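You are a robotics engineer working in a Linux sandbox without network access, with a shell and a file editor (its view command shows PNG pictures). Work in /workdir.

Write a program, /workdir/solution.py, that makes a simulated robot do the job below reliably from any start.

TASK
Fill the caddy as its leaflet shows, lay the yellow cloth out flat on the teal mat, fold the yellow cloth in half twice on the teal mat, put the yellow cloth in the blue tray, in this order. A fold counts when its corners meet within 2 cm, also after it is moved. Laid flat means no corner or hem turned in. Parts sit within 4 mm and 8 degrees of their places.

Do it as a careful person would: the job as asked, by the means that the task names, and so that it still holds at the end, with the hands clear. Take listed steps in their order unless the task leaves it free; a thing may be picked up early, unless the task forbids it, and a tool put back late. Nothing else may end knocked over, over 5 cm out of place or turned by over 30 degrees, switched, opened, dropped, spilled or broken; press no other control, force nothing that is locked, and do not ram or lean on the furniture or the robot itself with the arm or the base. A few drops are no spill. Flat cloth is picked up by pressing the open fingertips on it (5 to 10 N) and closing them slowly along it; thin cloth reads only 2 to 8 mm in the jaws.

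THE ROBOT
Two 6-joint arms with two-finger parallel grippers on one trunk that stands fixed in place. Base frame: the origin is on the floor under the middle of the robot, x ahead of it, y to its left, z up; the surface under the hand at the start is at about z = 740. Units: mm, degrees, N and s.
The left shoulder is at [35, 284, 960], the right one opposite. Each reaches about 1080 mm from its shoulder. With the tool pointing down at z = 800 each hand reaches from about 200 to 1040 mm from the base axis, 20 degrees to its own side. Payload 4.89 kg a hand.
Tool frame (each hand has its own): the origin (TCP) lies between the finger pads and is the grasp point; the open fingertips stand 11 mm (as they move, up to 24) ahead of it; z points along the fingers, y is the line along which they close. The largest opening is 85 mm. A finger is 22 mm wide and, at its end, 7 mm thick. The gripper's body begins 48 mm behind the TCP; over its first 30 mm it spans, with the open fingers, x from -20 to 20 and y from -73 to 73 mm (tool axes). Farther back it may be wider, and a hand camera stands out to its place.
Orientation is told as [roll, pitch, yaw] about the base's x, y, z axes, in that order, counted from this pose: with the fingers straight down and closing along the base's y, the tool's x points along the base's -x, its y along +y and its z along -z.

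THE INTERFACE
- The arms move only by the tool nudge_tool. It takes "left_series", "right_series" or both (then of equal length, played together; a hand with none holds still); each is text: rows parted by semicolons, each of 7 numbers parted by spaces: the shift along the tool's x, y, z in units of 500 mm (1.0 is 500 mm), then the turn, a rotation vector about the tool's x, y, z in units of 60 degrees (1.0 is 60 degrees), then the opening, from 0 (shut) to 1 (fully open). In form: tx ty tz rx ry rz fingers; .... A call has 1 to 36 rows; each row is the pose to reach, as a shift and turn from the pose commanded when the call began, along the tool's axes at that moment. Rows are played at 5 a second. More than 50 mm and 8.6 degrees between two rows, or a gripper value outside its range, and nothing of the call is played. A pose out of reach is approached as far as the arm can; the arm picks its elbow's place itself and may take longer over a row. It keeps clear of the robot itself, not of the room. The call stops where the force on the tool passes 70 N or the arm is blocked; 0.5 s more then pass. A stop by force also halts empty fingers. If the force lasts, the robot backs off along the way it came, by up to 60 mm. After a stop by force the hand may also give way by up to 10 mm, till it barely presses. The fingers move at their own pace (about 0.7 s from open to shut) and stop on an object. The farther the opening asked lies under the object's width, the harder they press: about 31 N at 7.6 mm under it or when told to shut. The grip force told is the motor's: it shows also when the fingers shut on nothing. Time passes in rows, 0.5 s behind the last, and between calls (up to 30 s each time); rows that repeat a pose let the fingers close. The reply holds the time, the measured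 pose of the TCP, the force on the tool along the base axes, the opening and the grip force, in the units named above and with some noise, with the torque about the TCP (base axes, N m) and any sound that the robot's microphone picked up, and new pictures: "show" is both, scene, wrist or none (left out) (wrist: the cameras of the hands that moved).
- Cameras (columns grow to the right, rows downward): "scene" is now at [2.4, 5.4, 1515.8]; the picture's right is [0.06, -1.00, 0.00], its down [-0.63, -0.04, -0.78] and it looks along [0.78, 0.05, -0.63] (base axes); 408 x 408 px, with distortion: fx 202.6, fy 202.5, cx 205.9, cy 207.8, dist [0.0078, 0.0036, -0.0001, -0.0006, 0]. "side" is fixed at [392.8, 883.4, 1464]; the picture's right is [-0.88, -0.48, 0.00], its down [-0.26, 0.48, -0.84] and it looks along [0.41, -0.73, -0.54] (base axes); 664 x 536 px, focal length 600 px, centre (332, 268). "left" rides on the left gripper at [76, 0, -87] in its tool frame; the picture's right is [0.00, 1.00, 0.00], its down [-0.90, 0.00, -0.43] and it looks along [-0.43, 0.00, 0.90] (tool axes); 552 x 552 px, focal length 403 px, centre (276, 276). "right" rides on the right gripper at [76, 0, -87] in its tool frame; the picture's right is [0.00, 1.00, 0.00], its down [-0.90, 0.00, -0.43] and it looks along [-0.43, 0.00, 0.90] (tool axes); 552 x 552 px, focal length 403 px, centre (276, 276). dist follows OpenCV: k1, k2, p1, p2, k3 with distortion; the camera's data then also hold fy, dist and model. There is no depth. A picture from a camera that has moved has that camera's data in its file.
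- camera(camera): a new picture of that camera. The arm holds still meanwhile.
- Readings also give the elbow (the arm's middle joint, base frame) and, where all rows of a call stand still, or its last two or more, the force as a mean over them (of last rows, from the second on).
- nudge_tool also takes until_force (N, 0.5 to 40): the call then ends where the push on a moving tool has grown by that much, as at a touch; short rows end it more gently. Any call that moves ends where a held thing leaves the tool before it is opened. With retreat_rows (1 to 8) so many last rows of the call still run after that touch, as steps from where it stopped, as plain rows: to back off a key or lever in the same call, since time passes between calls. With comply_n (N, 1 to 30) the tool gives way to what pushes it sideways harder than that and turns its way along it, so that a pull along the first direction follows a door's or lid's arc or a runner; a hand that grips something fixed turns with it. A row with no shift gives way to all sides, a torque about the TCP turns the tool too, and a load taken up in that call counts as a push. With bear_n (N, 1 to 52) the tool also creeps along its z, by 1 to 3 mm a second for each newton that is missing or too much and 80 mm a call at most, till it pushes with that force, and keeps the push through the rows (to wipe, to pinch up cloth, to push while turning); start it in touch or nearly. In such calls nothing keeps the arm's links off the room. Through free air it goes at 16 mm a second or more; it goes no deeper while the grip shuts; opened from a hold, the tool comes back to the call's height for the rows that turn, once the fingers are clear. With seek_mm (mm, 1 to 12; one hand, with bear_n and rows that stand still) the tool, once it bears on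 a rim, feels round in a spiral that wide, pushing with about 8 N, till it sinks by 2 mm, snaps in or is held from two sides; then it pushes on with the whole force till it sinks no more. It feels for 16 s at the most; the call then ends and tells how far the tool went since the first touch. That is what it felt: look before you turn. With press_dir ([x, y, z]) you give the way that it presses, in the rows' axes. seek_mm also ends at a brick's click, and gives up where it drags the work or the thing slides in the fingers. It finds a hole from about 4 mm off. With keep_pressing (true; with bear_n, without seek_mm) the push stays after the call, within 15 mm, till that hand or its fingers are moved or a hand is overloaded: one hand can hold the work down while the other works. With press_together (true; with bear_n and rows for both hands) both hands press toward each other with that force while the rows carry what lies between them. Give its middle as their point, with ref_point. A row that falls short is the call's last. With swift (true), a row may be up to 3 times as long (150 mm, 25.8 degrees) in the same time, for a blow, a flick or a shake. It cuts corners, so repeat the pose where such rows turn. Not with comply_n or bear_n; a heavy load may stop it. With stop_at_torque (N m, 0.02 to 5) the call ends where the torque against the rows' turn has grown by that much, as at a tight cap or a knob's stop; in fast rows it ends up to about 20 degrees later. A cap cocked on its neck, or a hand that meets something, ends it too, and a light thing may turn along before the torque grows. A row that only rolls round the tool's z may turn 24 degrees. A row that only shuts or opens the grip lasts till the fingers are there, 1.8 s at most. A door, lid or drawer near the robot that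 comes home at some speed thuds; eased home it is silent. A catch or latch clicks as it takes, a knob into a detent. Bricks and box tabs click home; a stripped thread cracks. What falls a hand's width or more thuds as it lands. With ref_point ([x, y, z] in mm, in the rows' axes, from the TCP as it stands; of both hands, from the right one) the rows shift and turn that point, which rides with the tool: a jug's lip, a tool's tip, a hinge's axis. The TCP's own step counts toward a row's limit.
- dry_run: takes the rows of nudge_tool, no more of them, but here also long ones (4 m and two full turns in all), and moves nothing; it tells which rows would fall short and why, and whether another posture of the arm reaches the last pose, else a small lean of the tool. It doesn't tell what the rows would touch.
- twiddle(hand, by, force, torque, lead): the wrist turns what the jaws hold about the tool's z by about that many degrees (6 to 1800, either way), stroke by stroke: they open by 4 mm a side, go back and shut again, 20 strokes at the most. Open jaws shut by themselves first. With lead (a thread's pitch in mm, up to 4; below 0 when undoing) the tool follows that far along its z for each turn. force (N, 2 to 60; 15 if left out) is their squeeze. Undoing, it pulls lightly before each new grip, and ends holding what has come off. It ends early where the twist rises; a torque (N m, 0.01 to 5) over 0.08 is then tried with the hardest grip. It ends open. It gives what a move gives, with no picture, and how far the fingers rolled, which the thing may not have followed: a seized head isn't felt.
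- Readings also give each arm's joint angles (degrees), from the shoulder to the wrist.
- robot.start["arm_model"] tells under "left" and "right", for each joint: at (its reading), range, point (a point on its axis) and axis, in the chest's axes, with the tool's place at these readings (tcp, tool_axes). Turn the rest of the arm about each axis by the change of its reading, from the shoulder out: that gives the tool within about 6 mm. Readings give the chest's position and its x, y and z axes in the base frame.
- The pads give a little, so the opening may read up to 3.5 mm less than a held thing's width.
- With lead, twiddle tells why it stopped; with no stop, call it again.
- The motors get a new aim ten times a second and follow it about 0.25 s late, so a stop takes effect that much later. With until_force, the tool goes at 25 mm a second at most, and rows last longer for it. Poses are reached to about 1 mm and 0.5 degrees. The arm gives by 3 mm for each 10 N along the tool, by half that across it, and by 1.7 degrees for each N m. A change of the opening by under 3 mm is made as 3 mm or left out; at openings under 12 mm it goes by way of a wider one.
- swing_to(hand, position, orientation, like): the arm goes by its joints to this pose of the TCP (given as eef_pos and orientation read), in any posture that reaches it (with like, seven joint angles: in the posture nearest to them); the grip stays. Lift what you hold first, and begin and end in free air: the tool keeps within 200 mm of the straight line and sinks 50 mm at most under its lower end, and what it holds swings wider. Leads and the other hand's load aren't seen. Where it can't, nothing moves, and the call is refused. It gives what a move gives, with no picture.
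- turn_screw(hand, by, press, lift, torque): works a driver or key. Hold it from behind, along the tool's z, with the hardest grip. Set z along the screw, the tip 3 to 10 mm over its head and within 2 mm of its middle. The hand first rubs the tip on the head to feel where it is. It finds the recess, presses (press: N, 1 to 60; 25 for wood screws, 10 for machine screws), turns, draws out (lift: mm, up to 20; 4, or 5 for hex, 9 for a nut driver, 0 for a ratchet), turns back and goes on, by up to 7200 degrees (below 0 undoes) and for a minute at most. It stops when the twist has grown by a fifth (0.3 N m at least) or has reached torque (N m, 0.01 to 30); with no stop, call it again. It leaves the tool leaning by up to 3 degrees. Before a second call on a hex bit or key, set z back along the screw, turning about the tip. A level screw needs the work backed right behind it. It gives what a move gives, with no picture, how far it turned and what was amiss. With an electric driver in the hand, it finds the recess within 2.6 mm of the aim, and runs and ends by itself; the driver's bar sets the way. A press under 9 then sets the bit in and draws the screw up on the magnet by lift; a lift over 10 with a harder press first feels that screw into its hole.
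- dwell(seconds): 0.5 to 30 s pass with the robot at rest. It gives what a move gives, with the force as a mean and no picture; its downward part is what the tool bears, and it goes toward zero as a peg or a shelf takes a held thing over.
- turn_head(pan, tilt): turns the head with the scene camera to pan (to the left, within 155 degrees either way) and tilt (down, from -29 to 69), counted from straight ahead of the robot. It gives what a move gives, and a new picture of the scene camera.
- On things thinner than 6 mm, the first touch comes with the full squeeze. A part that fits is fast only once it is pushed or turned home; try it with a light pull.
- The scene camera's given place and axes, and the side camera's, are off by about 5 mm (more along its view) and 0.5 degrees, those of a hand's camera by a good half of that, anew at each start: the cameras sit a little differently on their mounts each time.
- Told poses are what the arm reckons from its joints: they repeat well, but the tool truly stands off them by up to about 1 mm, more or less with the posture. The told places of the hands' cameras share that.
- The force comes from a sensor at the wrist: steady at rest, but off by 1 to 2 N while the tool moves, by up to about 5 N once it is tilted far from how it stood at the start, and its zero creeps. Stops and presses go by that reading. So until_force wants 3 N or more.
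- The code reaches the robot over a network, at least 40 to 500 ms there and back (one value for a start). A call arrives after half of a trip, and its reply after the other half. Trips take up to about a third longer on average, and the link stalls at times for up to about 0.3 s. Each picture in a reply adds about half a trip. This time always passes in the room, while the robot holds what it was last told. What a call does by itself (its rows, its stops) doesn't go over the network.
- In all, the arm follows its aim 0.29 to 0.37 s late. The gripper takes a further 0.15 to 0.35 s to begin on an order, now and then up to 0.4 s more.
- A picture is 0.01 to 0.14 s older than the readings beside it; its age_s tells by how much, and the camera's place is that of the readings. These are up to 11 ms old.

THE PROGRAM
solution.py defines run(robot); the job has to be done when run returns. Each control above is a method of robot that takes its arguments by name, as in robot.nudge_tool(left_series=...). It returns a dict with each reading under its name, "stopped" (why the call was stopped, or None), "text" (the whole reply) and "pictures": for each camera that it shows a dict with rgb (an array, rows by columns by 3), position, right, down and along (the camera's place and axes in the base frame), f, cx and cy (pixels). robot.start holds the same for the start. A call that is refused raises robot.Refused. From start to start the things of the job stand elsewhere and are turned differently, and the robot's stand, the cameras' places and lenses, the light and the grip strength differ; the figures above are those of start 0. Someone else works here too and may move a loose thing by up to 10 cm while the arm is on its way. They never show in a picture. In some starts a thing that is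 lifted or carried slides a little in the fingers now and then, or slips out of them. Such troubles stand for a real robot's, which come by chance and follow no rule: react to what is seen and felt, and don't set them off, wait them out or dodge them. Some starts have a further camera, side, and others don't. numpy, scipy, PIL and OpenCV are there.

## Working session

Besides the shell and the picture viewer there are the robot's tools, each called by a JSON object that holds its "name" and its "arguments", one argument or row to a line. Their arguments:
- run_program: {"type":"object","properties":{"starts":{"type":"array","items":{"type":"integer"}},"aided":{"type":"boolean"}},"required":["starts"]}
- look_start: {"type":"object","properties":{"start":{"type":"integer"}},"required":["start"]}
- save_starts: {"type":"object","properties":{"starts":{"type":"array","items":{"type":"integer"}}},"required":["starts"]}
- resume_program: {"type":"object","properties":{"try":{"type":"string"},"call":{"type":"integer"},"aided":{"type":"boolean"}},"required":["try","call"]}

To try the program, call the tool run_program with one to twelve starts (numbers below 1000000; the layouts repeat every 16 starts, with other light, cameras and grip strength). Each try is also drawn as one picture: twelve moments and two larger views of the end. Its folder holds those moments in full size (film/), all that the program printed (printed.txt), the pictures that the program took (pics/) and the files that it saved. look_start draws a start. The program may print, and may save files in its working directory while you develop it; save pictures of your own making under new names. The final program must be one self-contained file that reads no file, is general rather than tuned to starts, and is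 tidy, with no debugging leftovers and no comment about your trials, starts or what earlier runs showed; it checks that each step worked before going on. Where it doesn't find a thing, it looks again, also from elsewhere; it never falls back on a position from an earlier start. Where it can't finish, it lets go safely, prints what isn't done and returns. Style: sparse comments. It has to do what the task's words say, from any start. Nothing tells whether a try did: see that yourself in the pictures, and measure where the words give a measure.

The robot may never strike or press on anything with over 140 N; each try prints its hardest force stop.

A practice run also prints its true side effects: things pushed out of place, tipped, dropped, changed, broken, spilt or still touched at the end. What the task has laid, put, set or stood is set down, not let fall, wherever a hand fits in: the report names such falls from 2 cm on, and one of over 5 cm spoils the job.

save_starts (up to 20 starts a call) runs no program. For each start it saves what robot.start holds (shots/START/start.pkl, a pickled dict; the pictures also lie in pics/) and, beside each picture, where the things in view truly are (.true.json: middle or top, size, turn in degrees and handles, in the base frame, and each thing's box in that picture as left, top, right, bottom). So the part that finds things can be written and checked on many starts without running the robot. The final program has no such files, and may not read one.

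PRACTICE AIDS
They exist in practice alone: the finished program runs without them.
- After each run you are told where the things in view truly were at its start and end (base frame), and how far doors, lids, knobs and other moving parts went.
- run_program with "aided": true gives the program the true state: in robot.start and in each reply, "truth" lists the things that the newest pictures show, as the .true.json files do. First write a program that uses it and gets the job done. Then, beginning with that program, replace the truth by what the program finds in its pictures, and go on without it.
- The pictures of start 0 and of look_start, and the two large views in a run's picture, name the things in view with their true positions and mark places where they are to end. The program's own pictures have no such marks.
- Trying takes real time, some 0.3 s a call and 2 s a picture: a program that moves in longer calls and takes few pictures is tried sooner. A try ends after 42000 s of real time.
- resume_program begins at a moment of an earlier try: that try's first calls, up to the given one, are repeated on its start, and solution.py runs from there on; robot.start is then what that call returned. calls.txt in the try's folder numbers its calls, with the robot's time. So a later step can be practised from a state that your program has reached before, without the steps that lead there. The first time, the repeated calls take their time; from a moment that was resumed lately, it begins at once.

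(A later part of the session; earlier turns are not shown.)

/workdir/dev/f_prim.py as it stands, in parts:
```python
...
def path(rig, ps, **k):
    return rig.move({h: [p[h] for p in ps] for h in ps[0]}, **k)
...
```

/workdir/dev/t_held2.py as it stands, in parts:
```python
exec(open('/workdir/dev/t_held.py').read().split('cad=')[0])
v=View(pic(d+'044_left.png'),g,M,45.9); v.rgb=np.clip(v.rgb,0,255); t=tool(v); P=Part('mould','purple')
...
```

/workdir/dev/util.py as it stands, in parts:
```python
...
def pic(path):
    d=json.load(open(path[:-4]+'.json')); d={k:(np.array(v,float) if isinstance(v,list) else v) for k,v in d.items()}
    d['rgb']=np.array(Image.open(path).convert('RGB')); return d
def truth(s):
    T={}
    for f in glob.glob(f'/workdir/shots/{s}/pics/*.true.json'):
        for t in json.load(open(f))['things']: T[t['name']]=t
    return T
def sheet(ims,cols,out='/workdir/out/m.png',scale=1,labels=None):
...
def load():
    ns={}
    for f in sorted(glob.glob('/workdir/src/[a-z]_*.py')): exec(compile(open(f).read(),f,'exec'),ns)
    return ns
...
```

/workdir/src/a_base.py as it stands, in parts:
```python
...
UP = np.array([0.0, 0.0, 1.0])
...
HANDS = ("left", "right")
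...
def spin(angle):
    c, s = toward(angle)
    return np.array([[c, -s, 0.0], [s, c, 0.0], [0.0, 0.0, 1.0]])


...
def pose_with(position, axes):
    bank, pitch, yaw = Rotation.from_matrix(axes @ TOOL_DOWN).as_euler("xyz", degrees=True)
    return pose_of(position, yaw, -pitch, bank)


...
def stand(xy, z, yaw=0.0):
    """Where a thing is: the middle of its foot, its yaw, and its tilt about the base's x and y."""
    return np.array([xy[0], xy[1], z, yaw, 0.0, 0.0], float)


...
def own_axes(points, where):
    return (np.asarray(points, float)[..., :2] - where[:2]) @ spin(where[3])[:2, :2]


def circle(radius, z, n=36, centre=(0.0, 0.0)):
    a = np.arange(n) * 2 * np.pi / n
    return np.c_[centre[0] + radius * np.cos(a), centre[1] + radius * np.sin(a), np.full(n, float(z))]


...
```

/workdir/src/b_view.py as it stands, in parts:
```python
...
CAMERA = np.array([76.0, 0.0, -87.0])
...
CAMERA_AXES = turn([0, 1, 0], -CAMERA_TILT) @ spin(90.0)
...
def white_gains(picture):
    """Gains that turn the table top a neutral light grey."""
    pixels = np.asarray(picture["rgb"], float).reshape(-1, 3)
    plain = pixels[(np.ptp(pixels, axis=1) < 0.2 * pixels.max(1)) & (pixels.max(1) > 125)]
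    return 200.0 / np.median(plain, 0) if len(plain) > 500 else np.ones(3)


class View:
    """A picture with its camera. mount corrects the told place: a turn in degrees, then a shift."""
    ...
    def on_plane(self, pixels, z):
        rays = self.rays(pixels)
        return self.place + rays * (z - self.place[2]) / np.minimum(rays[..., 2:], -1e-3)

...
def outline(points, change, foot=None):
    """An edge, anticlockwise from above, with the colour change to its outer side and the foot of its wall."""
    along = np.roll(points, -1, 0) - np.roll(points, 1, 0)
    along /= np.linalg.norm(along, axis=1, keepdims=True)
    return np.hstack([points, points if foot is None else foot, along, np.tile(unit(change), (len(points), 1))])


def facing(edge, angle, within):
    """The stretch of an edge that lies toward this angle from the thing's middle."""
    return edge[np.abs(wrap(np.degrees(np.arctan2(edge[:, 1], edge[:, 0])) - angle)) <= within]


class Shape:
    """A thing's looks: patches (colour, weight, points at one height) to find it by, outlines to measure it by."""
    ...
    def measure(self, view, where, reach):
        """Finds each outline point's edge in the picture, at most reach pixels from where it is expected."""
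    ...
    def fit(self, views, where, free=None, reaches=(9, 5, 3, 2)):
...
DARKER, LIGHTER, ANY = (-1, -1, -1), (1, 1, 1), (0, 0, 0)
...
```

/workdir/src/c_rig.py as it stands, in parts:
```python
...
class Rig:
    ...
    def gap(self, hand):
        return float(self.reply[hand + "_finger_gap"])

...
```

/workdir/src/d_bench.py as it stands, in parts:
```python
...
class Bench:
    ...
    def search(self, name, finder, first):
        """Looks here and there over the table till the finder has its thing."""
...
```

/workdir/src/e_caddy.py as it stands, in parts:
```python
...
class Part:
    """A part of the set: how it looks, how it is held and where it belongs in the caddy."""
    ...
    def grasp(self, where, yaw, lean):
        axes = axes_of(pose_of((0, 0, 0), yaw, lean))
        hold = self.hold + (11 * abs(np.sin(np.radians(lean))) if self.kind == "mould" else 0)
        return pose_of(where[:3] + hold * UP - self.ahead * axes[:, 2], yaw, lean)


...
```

{"name": "run_program", "arguments": {
  "starts": [1,2,3,4],
  "aided": true
}}

```text
start 1: the program ran to its end; ended at 289 s after 157 calls; force stops 0; side effects: none; picture: runs/017_start1/film.png
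truly, at the start (base frame, mm): pouring caddy middle [867.0, 452.0, 762.0], turned -172.0 degrees; three-well mould middle [768.0, 32.0, 750.0], turned -7.0 degrees; pink silicone cup middle [750.0, 111.0, 773.0], turned 74.0 degrees; pink mica pot middle [704.0, -55.0, 762.0], turned 145.0 degrees; pink stirring rod middle [663.0, 392.0, 800.0], turned -19.0 degrees; white silicone cup middle [860.0, 281.0, 773.0], turned 78.0 degrees; white mica pot middle [760.0, 190.0, 762.0], turned -24.0 degrees; white stirring rod middle [681.0, 445.0, 800.0], turned -19.0 degrees; yellow cloth middle [964.0, -273.0, 759.0], its own corners [[906.0, -261.0, 741.0], [949.0, -367.0, 741.0], [938.0, -366.0, 764.0], [1051.0, -158.0, 741.0]], 28% lying open; teal mat top [820.0, 100.0, 742.0], turned -90.0 degrees; pour tray top [730.0, -235.0, 744.0], turned -90.0 degrees; blue tray middle [730.0, -235.0, 751.0], turned -90.0 degrees; rod block middle [672.0, 418.0, 757.0], turned -109.0 degrees
truly, at the end (base frame, mm): pouring caddy middle [867.0, 452.0, 762.0], turned -172.0 degrees; three-well mould middle [861.0, 498.0, 760.0], turned -172.0 degrees; pink silicone cup middle [949.0, 421.0, 783.0], turned 88.0 degrees; pink mica pot middle [945.0, 510.0, 772.0], turned -167.0 degrees; pink stirring rod middle [898.0, 406.0, 807.0], turned -17.0 degrees; white silicone cup middle [796.0, 399.0, 783.0], turned 85.0 degrees; white mica pot middle [775.0, 487.0, 772.0], turned 24.0 degrees; white stirring rod middle [850.0, 399.0, 807.0], turned -31.0 degrees; yellow cloth middle [964.0, -273.0, 759.0], its own corners [[906.0, -261.0, 741.0], [949.0, -367.0, 741.0], [938.0, -366.0, 764.0], [1051.0, -158.0, 741.0]], 28% lying open; teal mat top [820.0, 100.0, 742.0], turned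 -90.0 degrees; pour tray top [730.0, -235.0, 744.0], turned -90.0 degrees; rod block middle [672.0, 418.0, 757.0], turned -109.0 degrees; blue tray middle [730.0, -235.0, 751.0], turned -90.0 degrees

start 2: the program ran to its end; ended at 163 s after 77 calls; force stops 0; side effects: none; picture: runs/017_start2/film.png
truly, at the start (base frame, mm): pouring caddy middle [872.0, 392.0, 762.0], turned -68.0 degrees; three-well mould middle [881.0, 78.0, 750.0], turned -19.0 degrees; pink silicone cup middle [729.0, 196.0, 773.0], turned -57.0 degrees; pink mica pot middle [854.0, -30.0, 762.0], turned -94.0 degrees; pink stirring rod middle [669.0, 284.0, 800.0], turned -21.0 degrees; white silicone cup middle [700.0, -109.0, 773.0], turned -5.0 degrees; white mica pot middle [870.0, 175.0, 762.0], turned -87.0 degrees; white stirring rod middle [689.0, 337.0, 800.0], turned -21.0 degrees; yellow cloth middle [958.0, -337.0, 766.0], its own corners [[901.0, -353.0, 746.0], [967.0, -440.0, 749.0], [917.0, -349.0, 783.0], [956.0, -204.0, 741.0]], 22% lying open; teal mat top [820.0, 0.0, 742.0], turned -90.0 degrees; pour tray top [730.0, -335.0, 744.0], turned -90.0 degrees; rod block middle [679.0, 311.0, 757.0], turned -111.0 degrees; blue tray middle [730.0, -335.0, 751.0], turned -90.0 degrees
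truly, at the end (base frame, mm): pouring caddy middle [872.0, 392.0, 762.0], turned -68.0 degrees; three-well mould middle [828.0, 374.0, 760.0], turned -68.0 degrees; pink silicone cup middle [794.0, 202.0, 772.0], turned -63.0 degrees; pink mica pot middle [796.0, 455.0, 772.0], turned -113.0 degrees; pink stirring rod middle [669.0, 284.0, 800.0], turned -21.0 degrees; white silicone cup middle [702.0, -106.0, 773.0], turned -4.0 degrees; white mica pot middle [860.0, 295.0, 772.0], turned -117.0 degrees; white stirring rod middle [689.0, 337.0, 800.0], turned -21.0 degrees; yellow cloth middle [958.0, -337.0, 766.0], its own corners [[901.0, -353.0, 746.0], [967.0, -440.0, 749.0], [917.0, -349.0, 783.0], [956.0, -204.0, 741.0]], 22% lying open; teal mat top [820.0, 0.0, 742.0], turned -90.0 degrees; pour tray top [730.0, -335.0, 744.0], turned -90.0 degrees; caddy leaflet middle [1135.0, 338.0, 873.0], turned -88.0 degrees; rod block middle [679.0, 311.0, 757.0], turned -111.0 degrees; blue tray middle [730.0, -335.0, 751.0], turned -90.0 degrees

  File "solution.py", line 839, in run
    self.bring(part)
    ~~~~~~~~~~^^^^^^
  File "solution.py", line 962, in bring
    self.put(hold, goal, put_yaw, to_seat)
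    ~~~~~~~~^^^^^^^^^^^^^^^^^^^^^^^^^^^^^^
  File "solution.py", line 1010, in put
    raise Trouble("lost")
<run_path>.Trouble: lost

start 3: the program ran to its end; ended at 179 s after 87 calls; force stops 0; side effects: pour cup white is still touched; picture: runs/017_start3/film.png
truly, at the start (base frame, mm): pouring caddy middle [857.0, 603.0, 762.0], turned 168.0 degrees; three-well mould middle [876.0, 88.0, 750.0], turned -162.0 degrees; pink silicone cup middle [886.0, 303.0, 773.0], turned 136.0 degrees; pink mica pot middle [726.0, 116.0, 762.0], turned -56.0 degrees; pink stirring rod middle [634.0, 433.0, 800.0], turned -1.0 degrees; white silicone cup middle [675.0, 349.0, 773.0], turned -83.0 degrees; white mica pot middle [735.0, 225.0, 762.0], turned 131.0 degrees; white stirring rod middle [635.0, 489.0, 800.0], turned -1.0 degrees; yellow cloth middle [959.0, -214.0, 761.0], its own corners [[880.0, -217.0, 741.0], [910.0, -323.0, 752.0], [971.0, -279.0, 795.0], [999.0, -83.0, 741.0]], 30% lying open; teal mat top [820.0, 150.0, 742.0], turned -90.0 degrees; pour tray top [730.0, -185.0, 744.0], turned -90.0 degrees; rod block middle [634.0, 461.0, 757.0], turned -91.0 degrees; blue tray middle [730.0, -185.0, 751.0], turned -90.0 degrees
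truly, at the end (base frame, mm): pouring caddy middle [857.0, 603.0, 762.0], turned 168.0 degrees; three-well mould middle [867.0, 649.0, 760.0], turned 168.0 degrees; pink silicone cup middle [886.0, 303.0, 773.0], turned 136.0 degrees; pink mica pot middle [950.0, 632.0, 772.0], turned -28.0 degrees; pink stirring rod middle [634.0, 433.0, 800.0], turned -1.0 degrees; white silicone cup middle [783.0, 581.0, 817.0], turned -65.0 degrees; white mica pot middle [783.0, 667.0, 772.0], turned 160.0 degrees; white stirring rod middle [635.0, 489.0, 800.0], turned -1.0 degrees; yellow cloth middle [959.0, -214.0, 761.0], its own corners [[880.0, -217.0, 741.0], [910.0, -323.0, 752.0], [971.0, -279.0, 795.0], [999.0, -83.0, 741.0]], 30% lying open; teal mat top [820.0, 150.0, 742.0], turned -90.0 degrees; pour tray top [730.0, -185.0, 744.0], turned -90.0 degrees; rod block middle [634.0, 461.0, 757.0], turned -91.0 degrees; blue tray middle [730.0, -185.0, 751.0], turned -90.0 degrees; caddy leaflet middle [1152.0, 428.0, 873.0], turned -94.0 degrees

  File "solution.py", line 839, in run
    self.bring(part)
    ~~~~~~~~~~^^^^^^
  File "solution.py", line 962, in bring
    self.put(hold, goal, put_yaw, to_seat)
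    ~~~~~~~~^^^^^^^^^^^^^^^^^^^^^^^^^^^^^^
  File "solution.py", line 1010, in put
    raise Trouble("lost")
<run_path>.Trouble: lost

start 4: the program ran to its end; ended at 282 s after 133 calls; force stops 0; side effects: none; picture: runs/017_start4/film.png
truly, at the start (base frame, mm): pouring caddy middle [876.0, 397.0, 762.0], turned -30.0 degrees; three-well mould middle [870.0, 27.0, 750.0], turned 90.0 degrees; pink silicone cup middle [750.0, 107.0, 773.0], turned -6.0 degrees; pink mica pot middle [736.0, -65.0, 762.0], turned 111.0 degrees; pink stirring rod middle [673.0, 272.0, 800.0], turned 5.0 degrees; white silicone cup middle [656.0, 150.0, 773.0], turned -59.0 degrees; white mica pot middle [900.0, 182.0, 762.0], turned 57.0 degrees; white stirring rod middle [669.0, 328.0, 800.0], turned 5.0 degrees; yellow cloth middle [992.0, -373.0, 761.0], its own corners [[938.0, -397.0, 747.0], [1024.0, -474.0, 755.0], [1074.0, -416.0, 786.0], [963.0, -240.0, 741.0]], 25% lying open; teal mat top [820.0, 0.0, 742.0], turned -90.0 degrees; pour tray top [730.0, -335.0, 744.0], turned -90.0 degrees; rod block middle [671.0, 300.0, 757.0], turned -85.0 degrees; blue tray middle [730.0, -335.0, 751.0], turned -90.0 degrees
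truly, at the end (base frame, mm): pouring caddy middle [876.0, 397.0, 762.0], turned -30.0 degrees; three-well mould middle [853.0, 356.0, 760.0], turned -31.0 degrees; pink silicone cup middle [830.0, 473.0, 783.0], turned 9.0 degrees; pink mica pot middle [778.0, 399.0, 772.0], turned 140.0 degrees; pink stirring rod middle [881.0, 451.0, 807.0], turned 14.0 degrees; white silicone cup middle [966.0, 393.0, 783.0], turned -40.0 degrees; white mica pot middle [928.0, 313.0, 772.0], turned 67.0 degrees; white stirring rod middle [922.0, 428.0, 807.0], turned 14.0 degrees; yellow cloth middle [992.0, -373.0, 761.0], its own corners [[938.0, -397.0, 747.0], [1024.0, -474.0, 755.0], [1074.0, -416.0, 786.0], [963.0, -240.0, 741.0]], 25% lying open; teal mat top [820.0, 0.0, 742.0], turned -90.0 degrees; pour tray top [730.0, -335.0, 744.0], turned -90.0 degrees; rod block middle [671.0, 300.0, 757.0], turned -85.0 degrees; blue tray middle [730.0, -335.0, 751.0], turned -90.0 degrees
```

```bash
cd /workdir; for s in 1 2 3 4; do echo == $s; grep -v "^ \|Traceback" runs/017_start$s/log.txt | cut -c1-150; done
```

```text
== 1
[22 50s 41r] {'left': array([-0.03, -0.05, -0.04,  0.78, -0.68, -2.28]), 'right': array([-0.04, -0.07,  0.17,  1.26, -1.37, -1.69])} [821.01  99.72 74
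[29 64s 52r] bring purple mould left False -17 353 90 [768.8  31.4 742.5 352.9]
[31 67s 55r] seen [-0.7 -0.   0.   0.4]
[34 74s 61r] gripped 45.5 16.9 None
[35 75s 63r] lifted 45.5 16.7 None
[37 80s 72r] carried None 45.5 17.0
[37 80s 72r] hold 0.84 [-0.78 -0.74  1.57  0.29  0.    0.  ]
[39 83s 76r] down True [0.1 0.1 1.6] [-0.7  0.2  0.1]
[42 87s 80r] bring purple mould left True 0 270 368 [891.  149.7 742.5  90. ]
[45 95s 86r] seen [-0.6  0.3  0.   0.2]
[48 101s 92r] gripped 46.1 16.7 None
[49 103s 94r] lifted 46.1 16.7 None
[51 109s 105r] carried None 46.1 17.0
[51 109s 105r] hold 0.79 [ 0.6   0.16  1.79 -0.44  0.    0.  ]
[51 109s 105r] caddy [ 0.09 -0.11  0.   -0.01] [0.76 0.46]
[53 112s 111r] down True [-0.1 -0.3  1.7] [-0.2  0.   0.2]
[56 116s 115r] bring white pot left True 0 300 348 [761.2 190.5 742.5   0. ]
[58 120s 118r] seen [-0.3 -0.8  0.   0. ]
[61 126s 123r] gripped 41.9 17.3 None
[62 127s 124r] lifted 41.9 17.2 None
[64 132s 129r] carried None 41.9 17.1
[64 132s 129r] hold 1.0 [ 0.31 -0.24 -0.31  0.    0.    0.  ]
[64 132s 129r] caddy [-0.29 -0.05  0.   -0.02] [0.95 1.  ]
[66 135s 133r] down True [-0.1 -0.1 -0.3] [0.1 0.7 0.6]
[69 139s 137r] bring pink pot left True 0 330 378 [704.2 -55.5 742.5   0. ]
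[71 144s 140r] seen [0.1 0.1 0.  0. ]
[74 150s 145r] gripped 41.9 17.5 None
[75 151s 147r] lifted 41.9 17.7 None
[77 159s 156r] carried None 41.9 17.6
[77 159s 156r] hold 1.0 [ 0.38 -0.32  0.14  0.    0.    0.  ]
[77 159s 156r] caddy [0.32 0.   0.   0.06] [0.96 1.  ]
[79 163s 160r] down True [ 0.1 -0.2  0.2] [0.5 0.6 0.2]
[82 167s 163r] bring white cup left True 0 0 368 [860.7 281.4 742.5   0. ]
[84 170s 166r] seen [ 0.3 -0.6  0.   0. ]
[87 176s 171r] gripped 48.8 3.6 None
[88 178s 173r] lifted 48.4 2.6 None
[90 181s 178r] carried None 48.4 2.4
[90 181s 178r] hold 0.79 [-0.3  -0.71  0.34  0.    0.    0.  ]
[90 181s 178r] caddy [-0.37  0.18  0.    0.01] [0.95 1.  ]
[92 186s 184r] down True [ 0.9 -0.   0.2] [ 0.1  0.5 -0.5]
[95 190s 188r] bring pink cup left True 0 350 368 [751.  110.6 742.5   0. ]
[97 193s 191r] seen [ 47.  -56.8   0.    0. ]
[97 193s 191r] bring pink cup left True 0 340 368 [798.   53.9 742.5   0. ]
[99 195s 192r] seen [-0.4 -0.1  0.   0. ]
[102 201s 198r] gripped 48.8 3.5 None
[103 203s 199r] lifted 48.8 2.9 None
[105 208s 206r] carried None 48.8 3.5
[105 208s 207r] hold 0.76 [-8.7  -0.42  6.2   0.   -0.51  3.8 ]
[105 208s 207r] caddy [ 0.28 -0.14  0.   -0.01] [0.98 1.  ]
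[107 212s 212r] down True [-0.2 -0.2 15.5] [ 0.4  0.6 -0.4]
[109 213s 214r] carried None 48.4 2.5
[109 213s 215r] hold 0.84 [ 8.81  0.02 -2.24  0.    0.69 -5.13]
[109 213s 215r] caddy [-0.24 -0.15  0.   -0.05] [0.98 1.  ]
[111 217s 220r] down True [ 0.2  0.6 -0.3] [0.2 0.  0.4]
[114 221s 224r] bring white rod left True 0 20 368 [682.3 444.4 745.5   0. ]
[116 224s 227r] seen [0.3 0.2 0.  0. ]
[119 232s 233r] gripped 8.8 23.2 None
[120 234s 235r] lifted 8.8 23.1 None
[122 237s 240r] carried None 8.8 23.2
[122 237s 240r] hold 0.94 [ 0.35 -0.06 -0.34  0.    0.    0.  ]
[122 237s 240r] caddy [0.39 0.36 0.   0.06] [0.99 1.  ]
[124 243s 247r] down True [ 0.5 -0.3 -0.1] [0.4 0.3 0.9]
[127 246s 251r] bring pink rod left True 0 10 368 [664.5 391.6 745.5   0. ]
[129 249s 254r] seen [-0.1 -0.5  0.   0. ]
[132 256s 258r] gripped 8.8 22.5 None
[133 257s 261r] lifted 8.8 22.6 None
[135 261s 266r] carried None 8.8 22.6
[135 261s 266r] hold 0.97 [-1.38 -0.54  3.91  0.    0.    0.  ]
[135 261s 266r] caddy [-0.09 -0.41  0.   -0.02] [0.99 1.  ]
[137 264s 270r] down True [-0.2 -0.5 33.4] [ 0.3  0.4 -0.3]
[139 266s 273r] carried None 8.8 22.7
[139 266s 273r] hold 0.97 [-0.89  0.24  1.17  0.    0.    0.  ]
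[139 266s 273r] caddy [ 0.02  0.25  0.   -0.03] [0.98 1.  ]
[141 269s 277r] down True [ 0.4  0.5 35.8] [ 0.4  0.5 -0.4]
[143 270s 279r] carried None 8.8 22.7
[143 270s 279r] hold 0.94 [-1.38  0.03  0.57  0.    0.    0.  ]
[143 270s 279r] caddy [-0.24 -0.15  0.    0.05] [0.98 1.  ]
[145 273s 283r] down True [-0.  -0.5 36.2] [ 0.8  0.2 -0.3]
[147 274s 287r] carried None 8.8 22.2
[147 274s 287r] hold 0.92 [-0.53 -0.2  -0.84  0.    0.    0.  ]
[147 274s 287r] caddy [ 0.16  0.04  0.   -0.05] [0.98 1.  ]
[149 278s 291r] down True [ 0.3 -0.6 34.3] [ 0.8  0.4 -0.9]
[151 279s 293r] carried None 8.8 23.0
[151 279s 293r] hold 1.0 [-0.32 -0.04 -0.09  0.    0.    0.  ]
[151 279s 293r] caddy [-0.18 -0.08  0.    0.01] [0.99 1.  ]
[153 282s 297r] down True [-0.3  0.1 34.3] [ 0.5  0.4 -0.7]
[157 289s 304r] DONE
== 2
[22 52s 44r] {'left': array([ 0.18,  0.2 , -0.12,  0.01, -3.13,  2.74]), 'right': array([ 0.  ,  0.18, -0.32, -2.06, -2.22, -2.47])} [820.33   1.44 74
[29 66s 57r] bring purple mould left True 0 341 292 [882.1  80.5 743.2 341.4]
[31 70s 60r] seen [-1.3 -1.4  0.  -0.1]
[34 77s 66r] gripped 45.9 16.7 None
[35 79s 69r] lifted 45.9 17.1 None
[37 83s 77r] carried None 45.9 16.8
[37 83s 77r] hold 0.74 [-0.6   0.21  1.64  0.3   0.    0.  ]
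[37 83s 77r] caddy [ 0.15 -0.01  0.   -0.03] [0.8  0.48]
[39 87s 82r] down True [ 0.2 -0.1  1.5] [0.  0.5 0.4]
[42 91s 87r] bring white pot left True 0 350 322 [869.9 176.  743.2   0. ]
[44 94s 90r] seen [ 0.2 -0.4  0.   0. ]
[47 101s 95r] gripped 42.0 17.5 None
[48 103s 97r] lifted 42.0 17.4 None
[50 105s 100r] carried None 42.0 16.9
[50 105s 100r] hold 1.0 [-0.38  0.9  -0.19  0.    0.    0.  ]
[50 105s 100r] caddy [-0.01  0.14  0.    0.01] [0.98 1.  ]
[52 109s 104r] down True [ 0.4  0.2 -0.1] [0.2 0.  0.3]
[55 113s 107r] bring pink pot left True 9 340 322 [854.8 -28.1 743.2   0. ]
[57 117s 110r] seen [-0.8 -1.2  0.   0. ]
[60 124s 115r] gripped 42.0 17.5 None
[61 125s 117r] lifted 42.0 17.7 None
[63 134s 125r] carried None 42.0 17.2
[63 134s 125r] hold 1.0 [ 0.19  1.06 -0.17  0.    0.    0.  ]
[63 134s 125r] caddy [-0.27  0.14  0.   -0.  ] [0.96 1.  ]
[65 138s 129r] down True [ 0.4  0.2 -0.5] [ 0.6 -1.5 -0.5]
[68 141s 133r] bring white cup left True 0 330 332 [ 700.4 -108.6  743.2    0. ]
[70 146s 136r] seen [-0.2 -0.   0.   0. ]
[73 153s 141r] gripped 48.7 2.9 None
[74 156s 144r] lifted 46.8 0.0 stopped in row 4 (left hand): the held thing left the tool; the commanded pose is now the measured one
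[76 162s 148r] carried None 46.8 0.0
[76 162s 149r] hold 0.63 [-11.78   0.27 -10.57   0.     6.66  12.37]
[76 162s 149r] LOST
<run_path>.Trouble: lost

== 3
[22 52s 43r] {'left': array([-0.1 ,  0.07, -0.07, -1.58, -0.84, -2.53]), 'right': array([ 0.25,  0.3 , -0.14,  0.83,  1.72,  3.89])} [819.76 149.78 73
[35 76s 64r] bring purple mould left True 0 379 348 [876.8  87.8 741.8 198.5]
[37 80s 67r] seen [-0.8  1.5  0.  -0.4]
[40 87s 73r] gripped 45.5 20.6 None
[41 88s 75r] lifted 45.5 20.8 None
[43 96s 87r] carried None 45.5 21.0
[43 96s 87r] hold 0.71 [ 1.05 -0.2   2.05 -0.43  0.    0.  ]
[43 96s 87r] caddy [-0.06 -0.12  0.    0.02] [0.76 0.51]
[45 99s 93r] down True [-0.4  0.3  2.1] [ 0.2 -0.3 -0.2]
[48 103s 98r] bring white pot left True 0 350 378 [735.1 225.3 741.8   0. ]
[50 107s 101r] seen [0.4 0.4 0.  0. ]
[53 114s 106r] gripped 42.0 21.3 None
[54 116s 107r] lifted 42.0 20.7 None
[56 121s 113r] carried None 42.0 21.3
[56 121s 113r] hold 1.0 [-0.11 -0.11  0.29  0.    0.    0.  ]
[56 121s 113r] caddy [ 0.15 -0.22  0.   -0.  ] [0.95 1.  ]
[58 125s 118r] down True [0.3 0.1 0.1] [ 0.2 -0.3  1. ]
[61 129s 121r] bring pink pot left True 9 350 378 [726.  116.6 741.8   0. ]
[63 134s 125r] seen [-0.2  0.4  0.   0. ]
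[66 141s 130r] gripped 41.6 17.0 None
[67 142s 131r] lifted 41.6 16.9 None
[69 149s 139r] carried None 41.6 17.6
[69 149s 139r] hold 1.0 [ 0.3  -0.1  -0.13  0.    0.    0.  ]
[69 149s 139r] caddy [0.06 0.39 0.   0.03] [1. 1.]
[71 154s 144r] down True [-0.2  0.1 -0.2] [-0.1  0.   1.2]
[74 157s 147r] bring white cup left True 0 0 378 [674.9 351.  741.8   0. ]
[76 161s 150r] seen [ 0.2 -0.1  0.   0. ]
[79 168s 155r] gripped 47.9 3.2 None
[80 169s 157r] lifted 47.9 2.8 None
[82 173s 161r] carried None 47.9 3.3
[82 173s 162r] hold 0.68 [-17.78  -0.74   4.27   0.    -3.49  10.86]
[82 173s 162r] caddy [-0.01  0.04  0.    0.07] [0.95 1.  ]
[84 177s 166r] down True [-0.3 -0.1 13.4] [ 0.4 -0.8  0.1]
[86 178s 168r] carried None 47.9 3.0
[86 178s 169r] hold 0.64 [15.28  0.9   0.82  0.    3.14 -9.84]
[86 178s 169r] LOST
<run_path>.Trouble: lost

== 4
[22 53s 44r] {'left': array([-0.03, -0.05,  0.39,  1.2 ,  0.4 , -1.61]), 'right': array([ 0.09,  0.29,  0.07, -0.11,  2.67, -6.79])} [820.47   0.73 74
[37 82s 68r] bring purple mould left True 0 90 329 [871.   28.6 742.6  89.8]
[39 87s 72r] seen [-0.7 -0.8  0.   0.1]
[42 94s 78r] gripped 46.1 19.3 None
[43 96s 81r] lifted 46.1 18.5 None
[45 101s 92r] carried None 46.1 18.9
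[45 101s 92r] hold 0.69 [-1.19 -0.09  0.91  0.02  0.    0.  ]
[45 101s 92r] caddy [ 0.05 -0.04  0.   -0.03] [0.79 0.48]
[47 106s 98r] down True [-0.2 -0.4  0.8] [ 0.2 -0.2  1.1]
[50 110s 103r] bring white pot left True 0 350 359 [901.5 181.  742.6   0. ]
[52 113s 106r] seen [-1.1  0.9  0.   0. ]
[55 120s 111r] gripped 42.0 16.9 None
[56 122s 113r] lifted 42.0 16.9 None
[58 125s 116r] carried None 42.0 17.3
[58 125s 116r] hold 1.0 [-0.12  0.68  0.16  0.    0.    0.  ]
[58 125s 116r] caddy [0.36 0.59 0.   0.02] [1. 1.]
[60 129s 120r] down True [0.6 0.6 0.3] [0.4 0.  0.8]
[63 133s 124r] bring pink pot left True 0 330 359 [736.9 -64.5 742.6   0. ]
[65 138s 127r] seen [ 0.1 -0.2  0.   0. ]
[68 145s 132r] gripped 42.0 19.9 None
[69 146s 134r] lifted 42.0 19.6 None
[71 153s 142r] carried None 42.0 19.6
[71 153s 142r] hold 1.0 [-0.01  0.11  0.19  0.    0.    0.  ]
[71 153s 142r] caddy [-0.49 -1.32  0.   -0.02] [0.96 1.  ]
[73 157s 146r] down True [-0.4 -0.2  0.3] [0.3 0.6 1.9]
[76 161s 150r] bring white cup left True 0 350 369 [656.1 150.2 742.6   0. ]
[78 165s 153r] seen [ 0.6 -0.   0.   0. ]
[81 172s 158r] gripped 48.5 3.4 None
[82 174s 160r] lifted 48.5 3.1 None
[84 180s 167r] carried None 48.5 2.7
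[84 180s 168r] hold 0.77 [-0.2   0.11  0.42  0.    0.    0.  ]
[84 180s 168r] caddy [-0.06  1.5   0.    0.02] [1. 1.]
[86 185s 174r] down True [ 0.7 -0.3 -0.3] [0.2 0.  1.4]
[89 189s 178r] bring pink cup left True 0 350 369 [750.2 106.  742.6   0. ]
[91 193s 181r] seen [-0.1  1.1  0.   0. ]
[94 200s 187r] gripped 48.5 3.3 None
[95 202s 189r] lifted 47.9 3.3 None
[97 208s 197r] carried None 47.9 3.2
[97 208s 198r] hold 0.82 [-17.82  -0.26  11.91   0.    -1.36   8.32]
[97 208s 198r] caddy [-0.52 -0.88  0.   -0.15] [0.98 1.  ]
[99 212s 204r] down True [ 0.4 -0.5 16.7] [-0.3  0.  -0.8]
[101 213s 206r] carried None 47.9 2.7
[101 213s 207r] hold 0.83 [17.98  0.64 -2.68  0.    1.14 -6.95]
[101 213s 207r] caddy [0.18 0.07 0.   0.04] [0.98 1.  ]
[103 219s 213r] down True [ 0.1  0.7 -0.9] [0.1 0.7 1. ]
[106 223s 217r] bring white rod left True 0 0 369 [669.4 328.  745.6   0. ]
[108 226s 221r] seen [-0.1  0.5  0.   0. ]
[111 234s 226r] gripped 8.8 32.4 None
[112 236s 229r] lifted 8.8 31.6 None
[114 241s 236r] carried None 8.8 31.1
[114 241s 236r] hold 0.97 [-2.26  0.37  5.07  0.    0.    0.  ]
[114 241s 236r] caddy [0.13 0.57 0.   0.09] [0.99 1.  ]
[116 246s 244r] down True [0.2 0.2 4.9] [ 0.3 -0.1  1.1]
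[119 250s 251r] bring pink rod left True 0 0 369 [673.6 272.7 745.6   0. ]
[121 254s 256r] seen [ 0.5 -0.3  0.   0. ]
[124 262s 262r] gripped 8.8 32.4 None
[125 264s 265r] lifted 8.8 32.0 None
[127 268s 271r] carried None 8.8 31.8
[127 268s 271r] hold 1.0 [ 0.32  0.52 -0.56  0.    0.    0.  ]
[127 268s 271r] caddy [ 0.21 -0.2   0.   -0.05] [0.99 1.  ]
[129 274s 278r] down True [ 0.  -0.1 -0.9] [0.6 0.3 1.3]
[133 282s 288r] DONE
```

```bash
cd /workdir; cat > dev/hovers.py <<'E'
import sys; sys.path.insert(0,'/workdir/dev')
from util import *
import re
globals().update(load())
np.set_printoptions(suppress=True, precision=1, linewidth=200)
NAME={'mould':'three-well mould','pot':'%s mica pot','cup':'%s silicone cup','rod':'%s stirring rod'}
def hovers(pattern):
    for d in sorted(glob.glob(f'/workdir/runs/{pattern}')):
        R={r['n']:r for r in map(json.loads,open(d+'/truth.jsonl'))}; log=open(d+'/log.txt').read()
        m=re.search(r"'left': array\((\[.*?\])\), 'right': array\((\[.*?\])\)",log)
        if not m: continue
        mounts=dict(zip(HANDS,(np.array(eval(m[1])),np.array(eval(m[2])))))
        pics=sorted(f for f in glob.glob(d+'/pics/*.png') if not f.split('/')[-1].startswith('000'))
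        ns=[n for n in sorted(R) if 'cam' in R[n]]; P=dict(zip(ns,pics))
        for l in log.split('\n'):
            w=l.split()
            if len(w)>6 and w[3]=='bring': col,kind,hand=w[4:7]
            if len(w)>3 and w[3]=='carried':
                n=int(w[0][1:]); name=NAME[kind].replace('%s',col); t=next((t for t in R[n].get('truth',[]) if t['name']==name),None)
                prev=R[n-1]; gap=prev[hand+'_finger_gap']
                v=View(pic(P[n]),white_gains(pic(d+f'/pics/000_{hand}.png')),mounts[hand],gap)
                A=v.told_axes@CAMERA_AXES.T; pose=pose_with(v.told_place-A@CAMERA,A)
                yield d,n,Part(kind,col),v,pose,gap,t
if __name__=='__main__':
    ims=[];lab=[]
    for d,n,P,v,pose,gap,t in hovers(sys.argv[1]):
        nom=P.grasp(stand((0,0),0),pose[3],pose[4]); c=pose[:3]-nom[:3]+P.height/2*UP
        e=(np.array(t['centre'])-c)@spin(pose[3]) if t else None
        print(d[-8:],n,P.name,e,t and t['tilt'],pose[4:])
        if P.kind in sys.argv[2:]: ims.append(np.clip(v.rgb,0,255)[130:500,170:390]); lab.append(f'{d[-2:]} {n}')
    if ims: sheet(ims,7,labels=lab)
E
python3 dev/hovers.py '017*' cup rod
```

```text
7_start1 37 purple mould [ 0.9  0.8 -1.3] 0 [-16.7   0.1]
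7_start1 51 purple mould [-1.4  0.2 -0.6] 0 [-0.1  0.2]
7_start1 64 white pot [-0.6  0.6 -1.3] 0 [0.1 0.2]
7_start1 77 pink pot [-0.9  0.3 -1. ] 0 [-0.1 -0. ]
7_start1 90 white cup [-1.5  0.7 -1.7] 0 [0.  0.2]
7_start1 105 pink cup [-1.4  0.5 -1.5] 0 [-0.2  0.3]
7_start1 109 pink cup [-0.5 -0.   1.7] 5 [3.8 0. ]
7_start1 122 white rod [-1.5  0.3 -0.7] 0 [ 0.3 -0.1]
7_start1 135 pink rod [-1.7  0.7 -0. ] 0 [ 0.  -0.1]
7_start1 139 pink rod [-2.3  0.2  0.3] 0 [ 0.  -0.1]
7_start1 143 pink rod [-2.3  0.4  0.1] 1 [0.  0.4]
7_start1 147 pink rod [-2.2  0.3  0.6] 2 [0.  0.4]
7_start1 151 pink rod [-2.8  1.1 -0.4] 2 [0.1 0.4]
7_start2 37 purple mould [ 0.7 -0.4 -2.5] 0 [0.2 0. ]
7_start2 50 white pot [ 0.   0.1 -1.2] 1 [-0.5  0.1]
7_start2 63 pink pot [ 0.3 -1.  -0.8] 0 [ 8.7 -0.2]
7_start2 76 white cup [   0.7 -501.9  -46.2] 0 [-0.  -0.1]
7_start3 43 purple mould [ 1.4 -0.7 -1.5] 0 [ 0.1 -0.1]
7_start3 56 white pot [-0.9 -0.4  0.6] 0 [0.1 0.2]
7_start3 69 pink pot [-0.2 -0.5  0.4] 0 [9.1 0.5]
7_start3 82 white cup [ 0.7 -3.5 -1.2] 4 [ 0.  -0.1]
7_start3 86 white cup [ 5.  -2.6  0.1] 12 [11.6  0.6]
7_start4 45 purple mould [ 0.6 -0.6 -1.8] 0 [0.4 0.3]
7_start4 58 white pot [-0.7 -0.8 -1.1] 0 [-0.1 -0.4]
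7_start4 71 pink pot [-0.6  0.1  0.2] 0 [0.1 0.4]
7_start4 84 white cup [-0.2  0.  -1.9] 0 [0.1 0. ]
7_start4 97 pink cup [ 0.  -0.3 -2.1] 0 [0.2 0.1]
7_start4 101 pink cup [1.3 0.2 4.8] 7 [8.1 0.2]
7_start4 114 white rod [-0.5 -0.4 -0.9] 0 [-0.  -0.1]
7_start4 127 pink rod [-1.2 -0.1 -0.5] 0 [ 0.2 -0.4]
```

View /workdir/out/m.png

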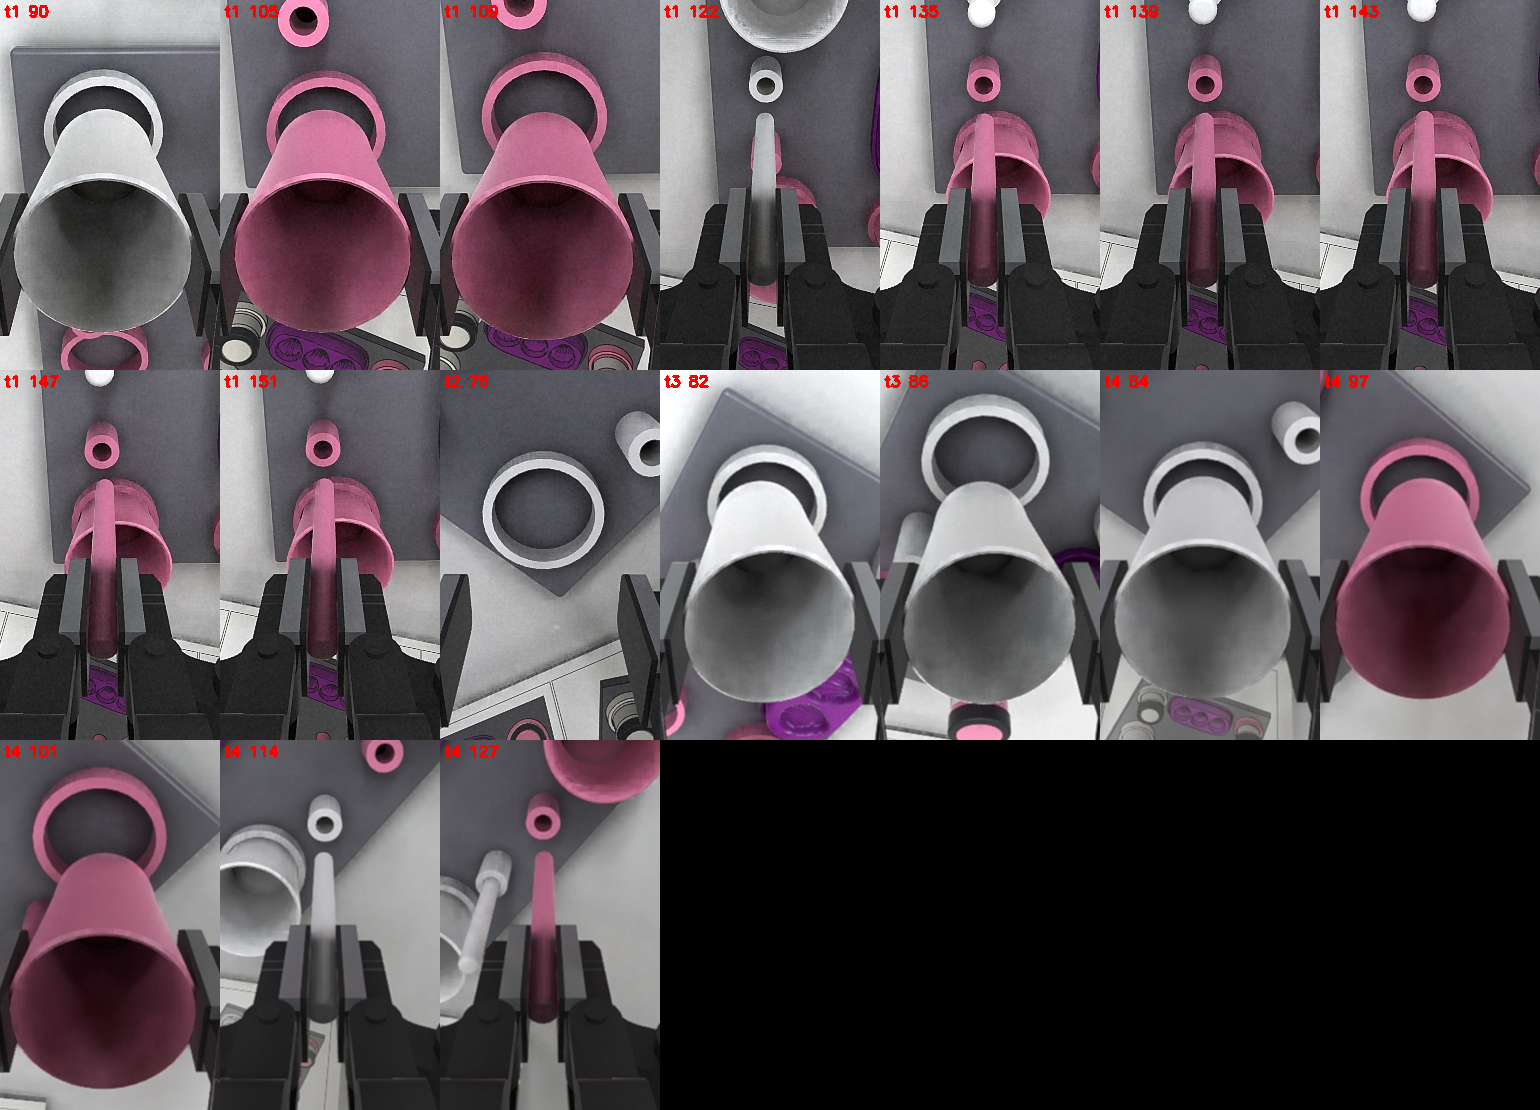

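```bash
cd /workdir; cat > dev/t_held3.py <<'E'
from hovers import *
np.set_printoptions(suppress=True, precision=2, linewidth=200)
for d,n,P,v,pose,gap,t in hovers('017*'):
    if P.kind!='cup' or t['tilt']>0 or gap<47: continue
    nom=P.grasp(stand((0,0),0),pose[3],pose[4]); c=pose[:3]-nom[:3]; w=stand(c,c[2]-.7,pose[3])
    F=Shape([],[facing(outline(circle(21.6,0,120),DARKER),180,55)]); f=F.fit([v],w,[X,Y]); out=[own_axes(f,w)]
    for r,ch,a in ((28,LIGHTER,180),(29.5,ANY,0)):
        S=Shape([],[facing(outline(circle(r,62,72)*(1,.85,1),ch),a,42)]); m=S.measure(v,f,14); q=own_axes(v.on_plane(m[1],f[2]+62),f)
        q=q[np.argsort(q[:,1])]; out.append(q[[0,4,len(q)//2,-5,-1]].ravel().round(1))
    print(d[-2:],n,gap,*out)
E
cd dev; python3 t_held3.py
```

```text
t1 90 48.4 [-0.89  0.35] [-19.7 -16.7 -24.   -9.5 -26.5  -0.  -24.    9.6 -19.1  16.2] [ 20.6 -17.6  25.8 -10.3  28.8  -0.   25.1  10.1  20.   17.2]
t1 105 48.8 [-0.69 -0.26] [-19.3 -16.4 -23.8  -9.5 -26.7  -0.  -24.5   9.7 -19.4  16.5] [ 22.2 -18.6  25.1 -10.1  27.7   0.   25.6  10.3  19.9  17.1]
t4 84 48.5 [-0.7  -0.34] [-19.1 -16.2 -24.3  -9.7 -26.6  -0.  -24.4   9.7 -19.5  16.6] [ 19.4 -16.8  27.2 -10.7  33.   -0.   28.6  11.2  19.8  17.1]
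t4 97 47.9 [0.05 0.74] [-19.8 -16.8 -25.   -9.9 -26.9  -0.  -24.5   9.7 -19.1  16.2] [ 19.4 -16.8  24.3  -9.9  26.4   0.   23.8   9.7  18.4  16.2]
```

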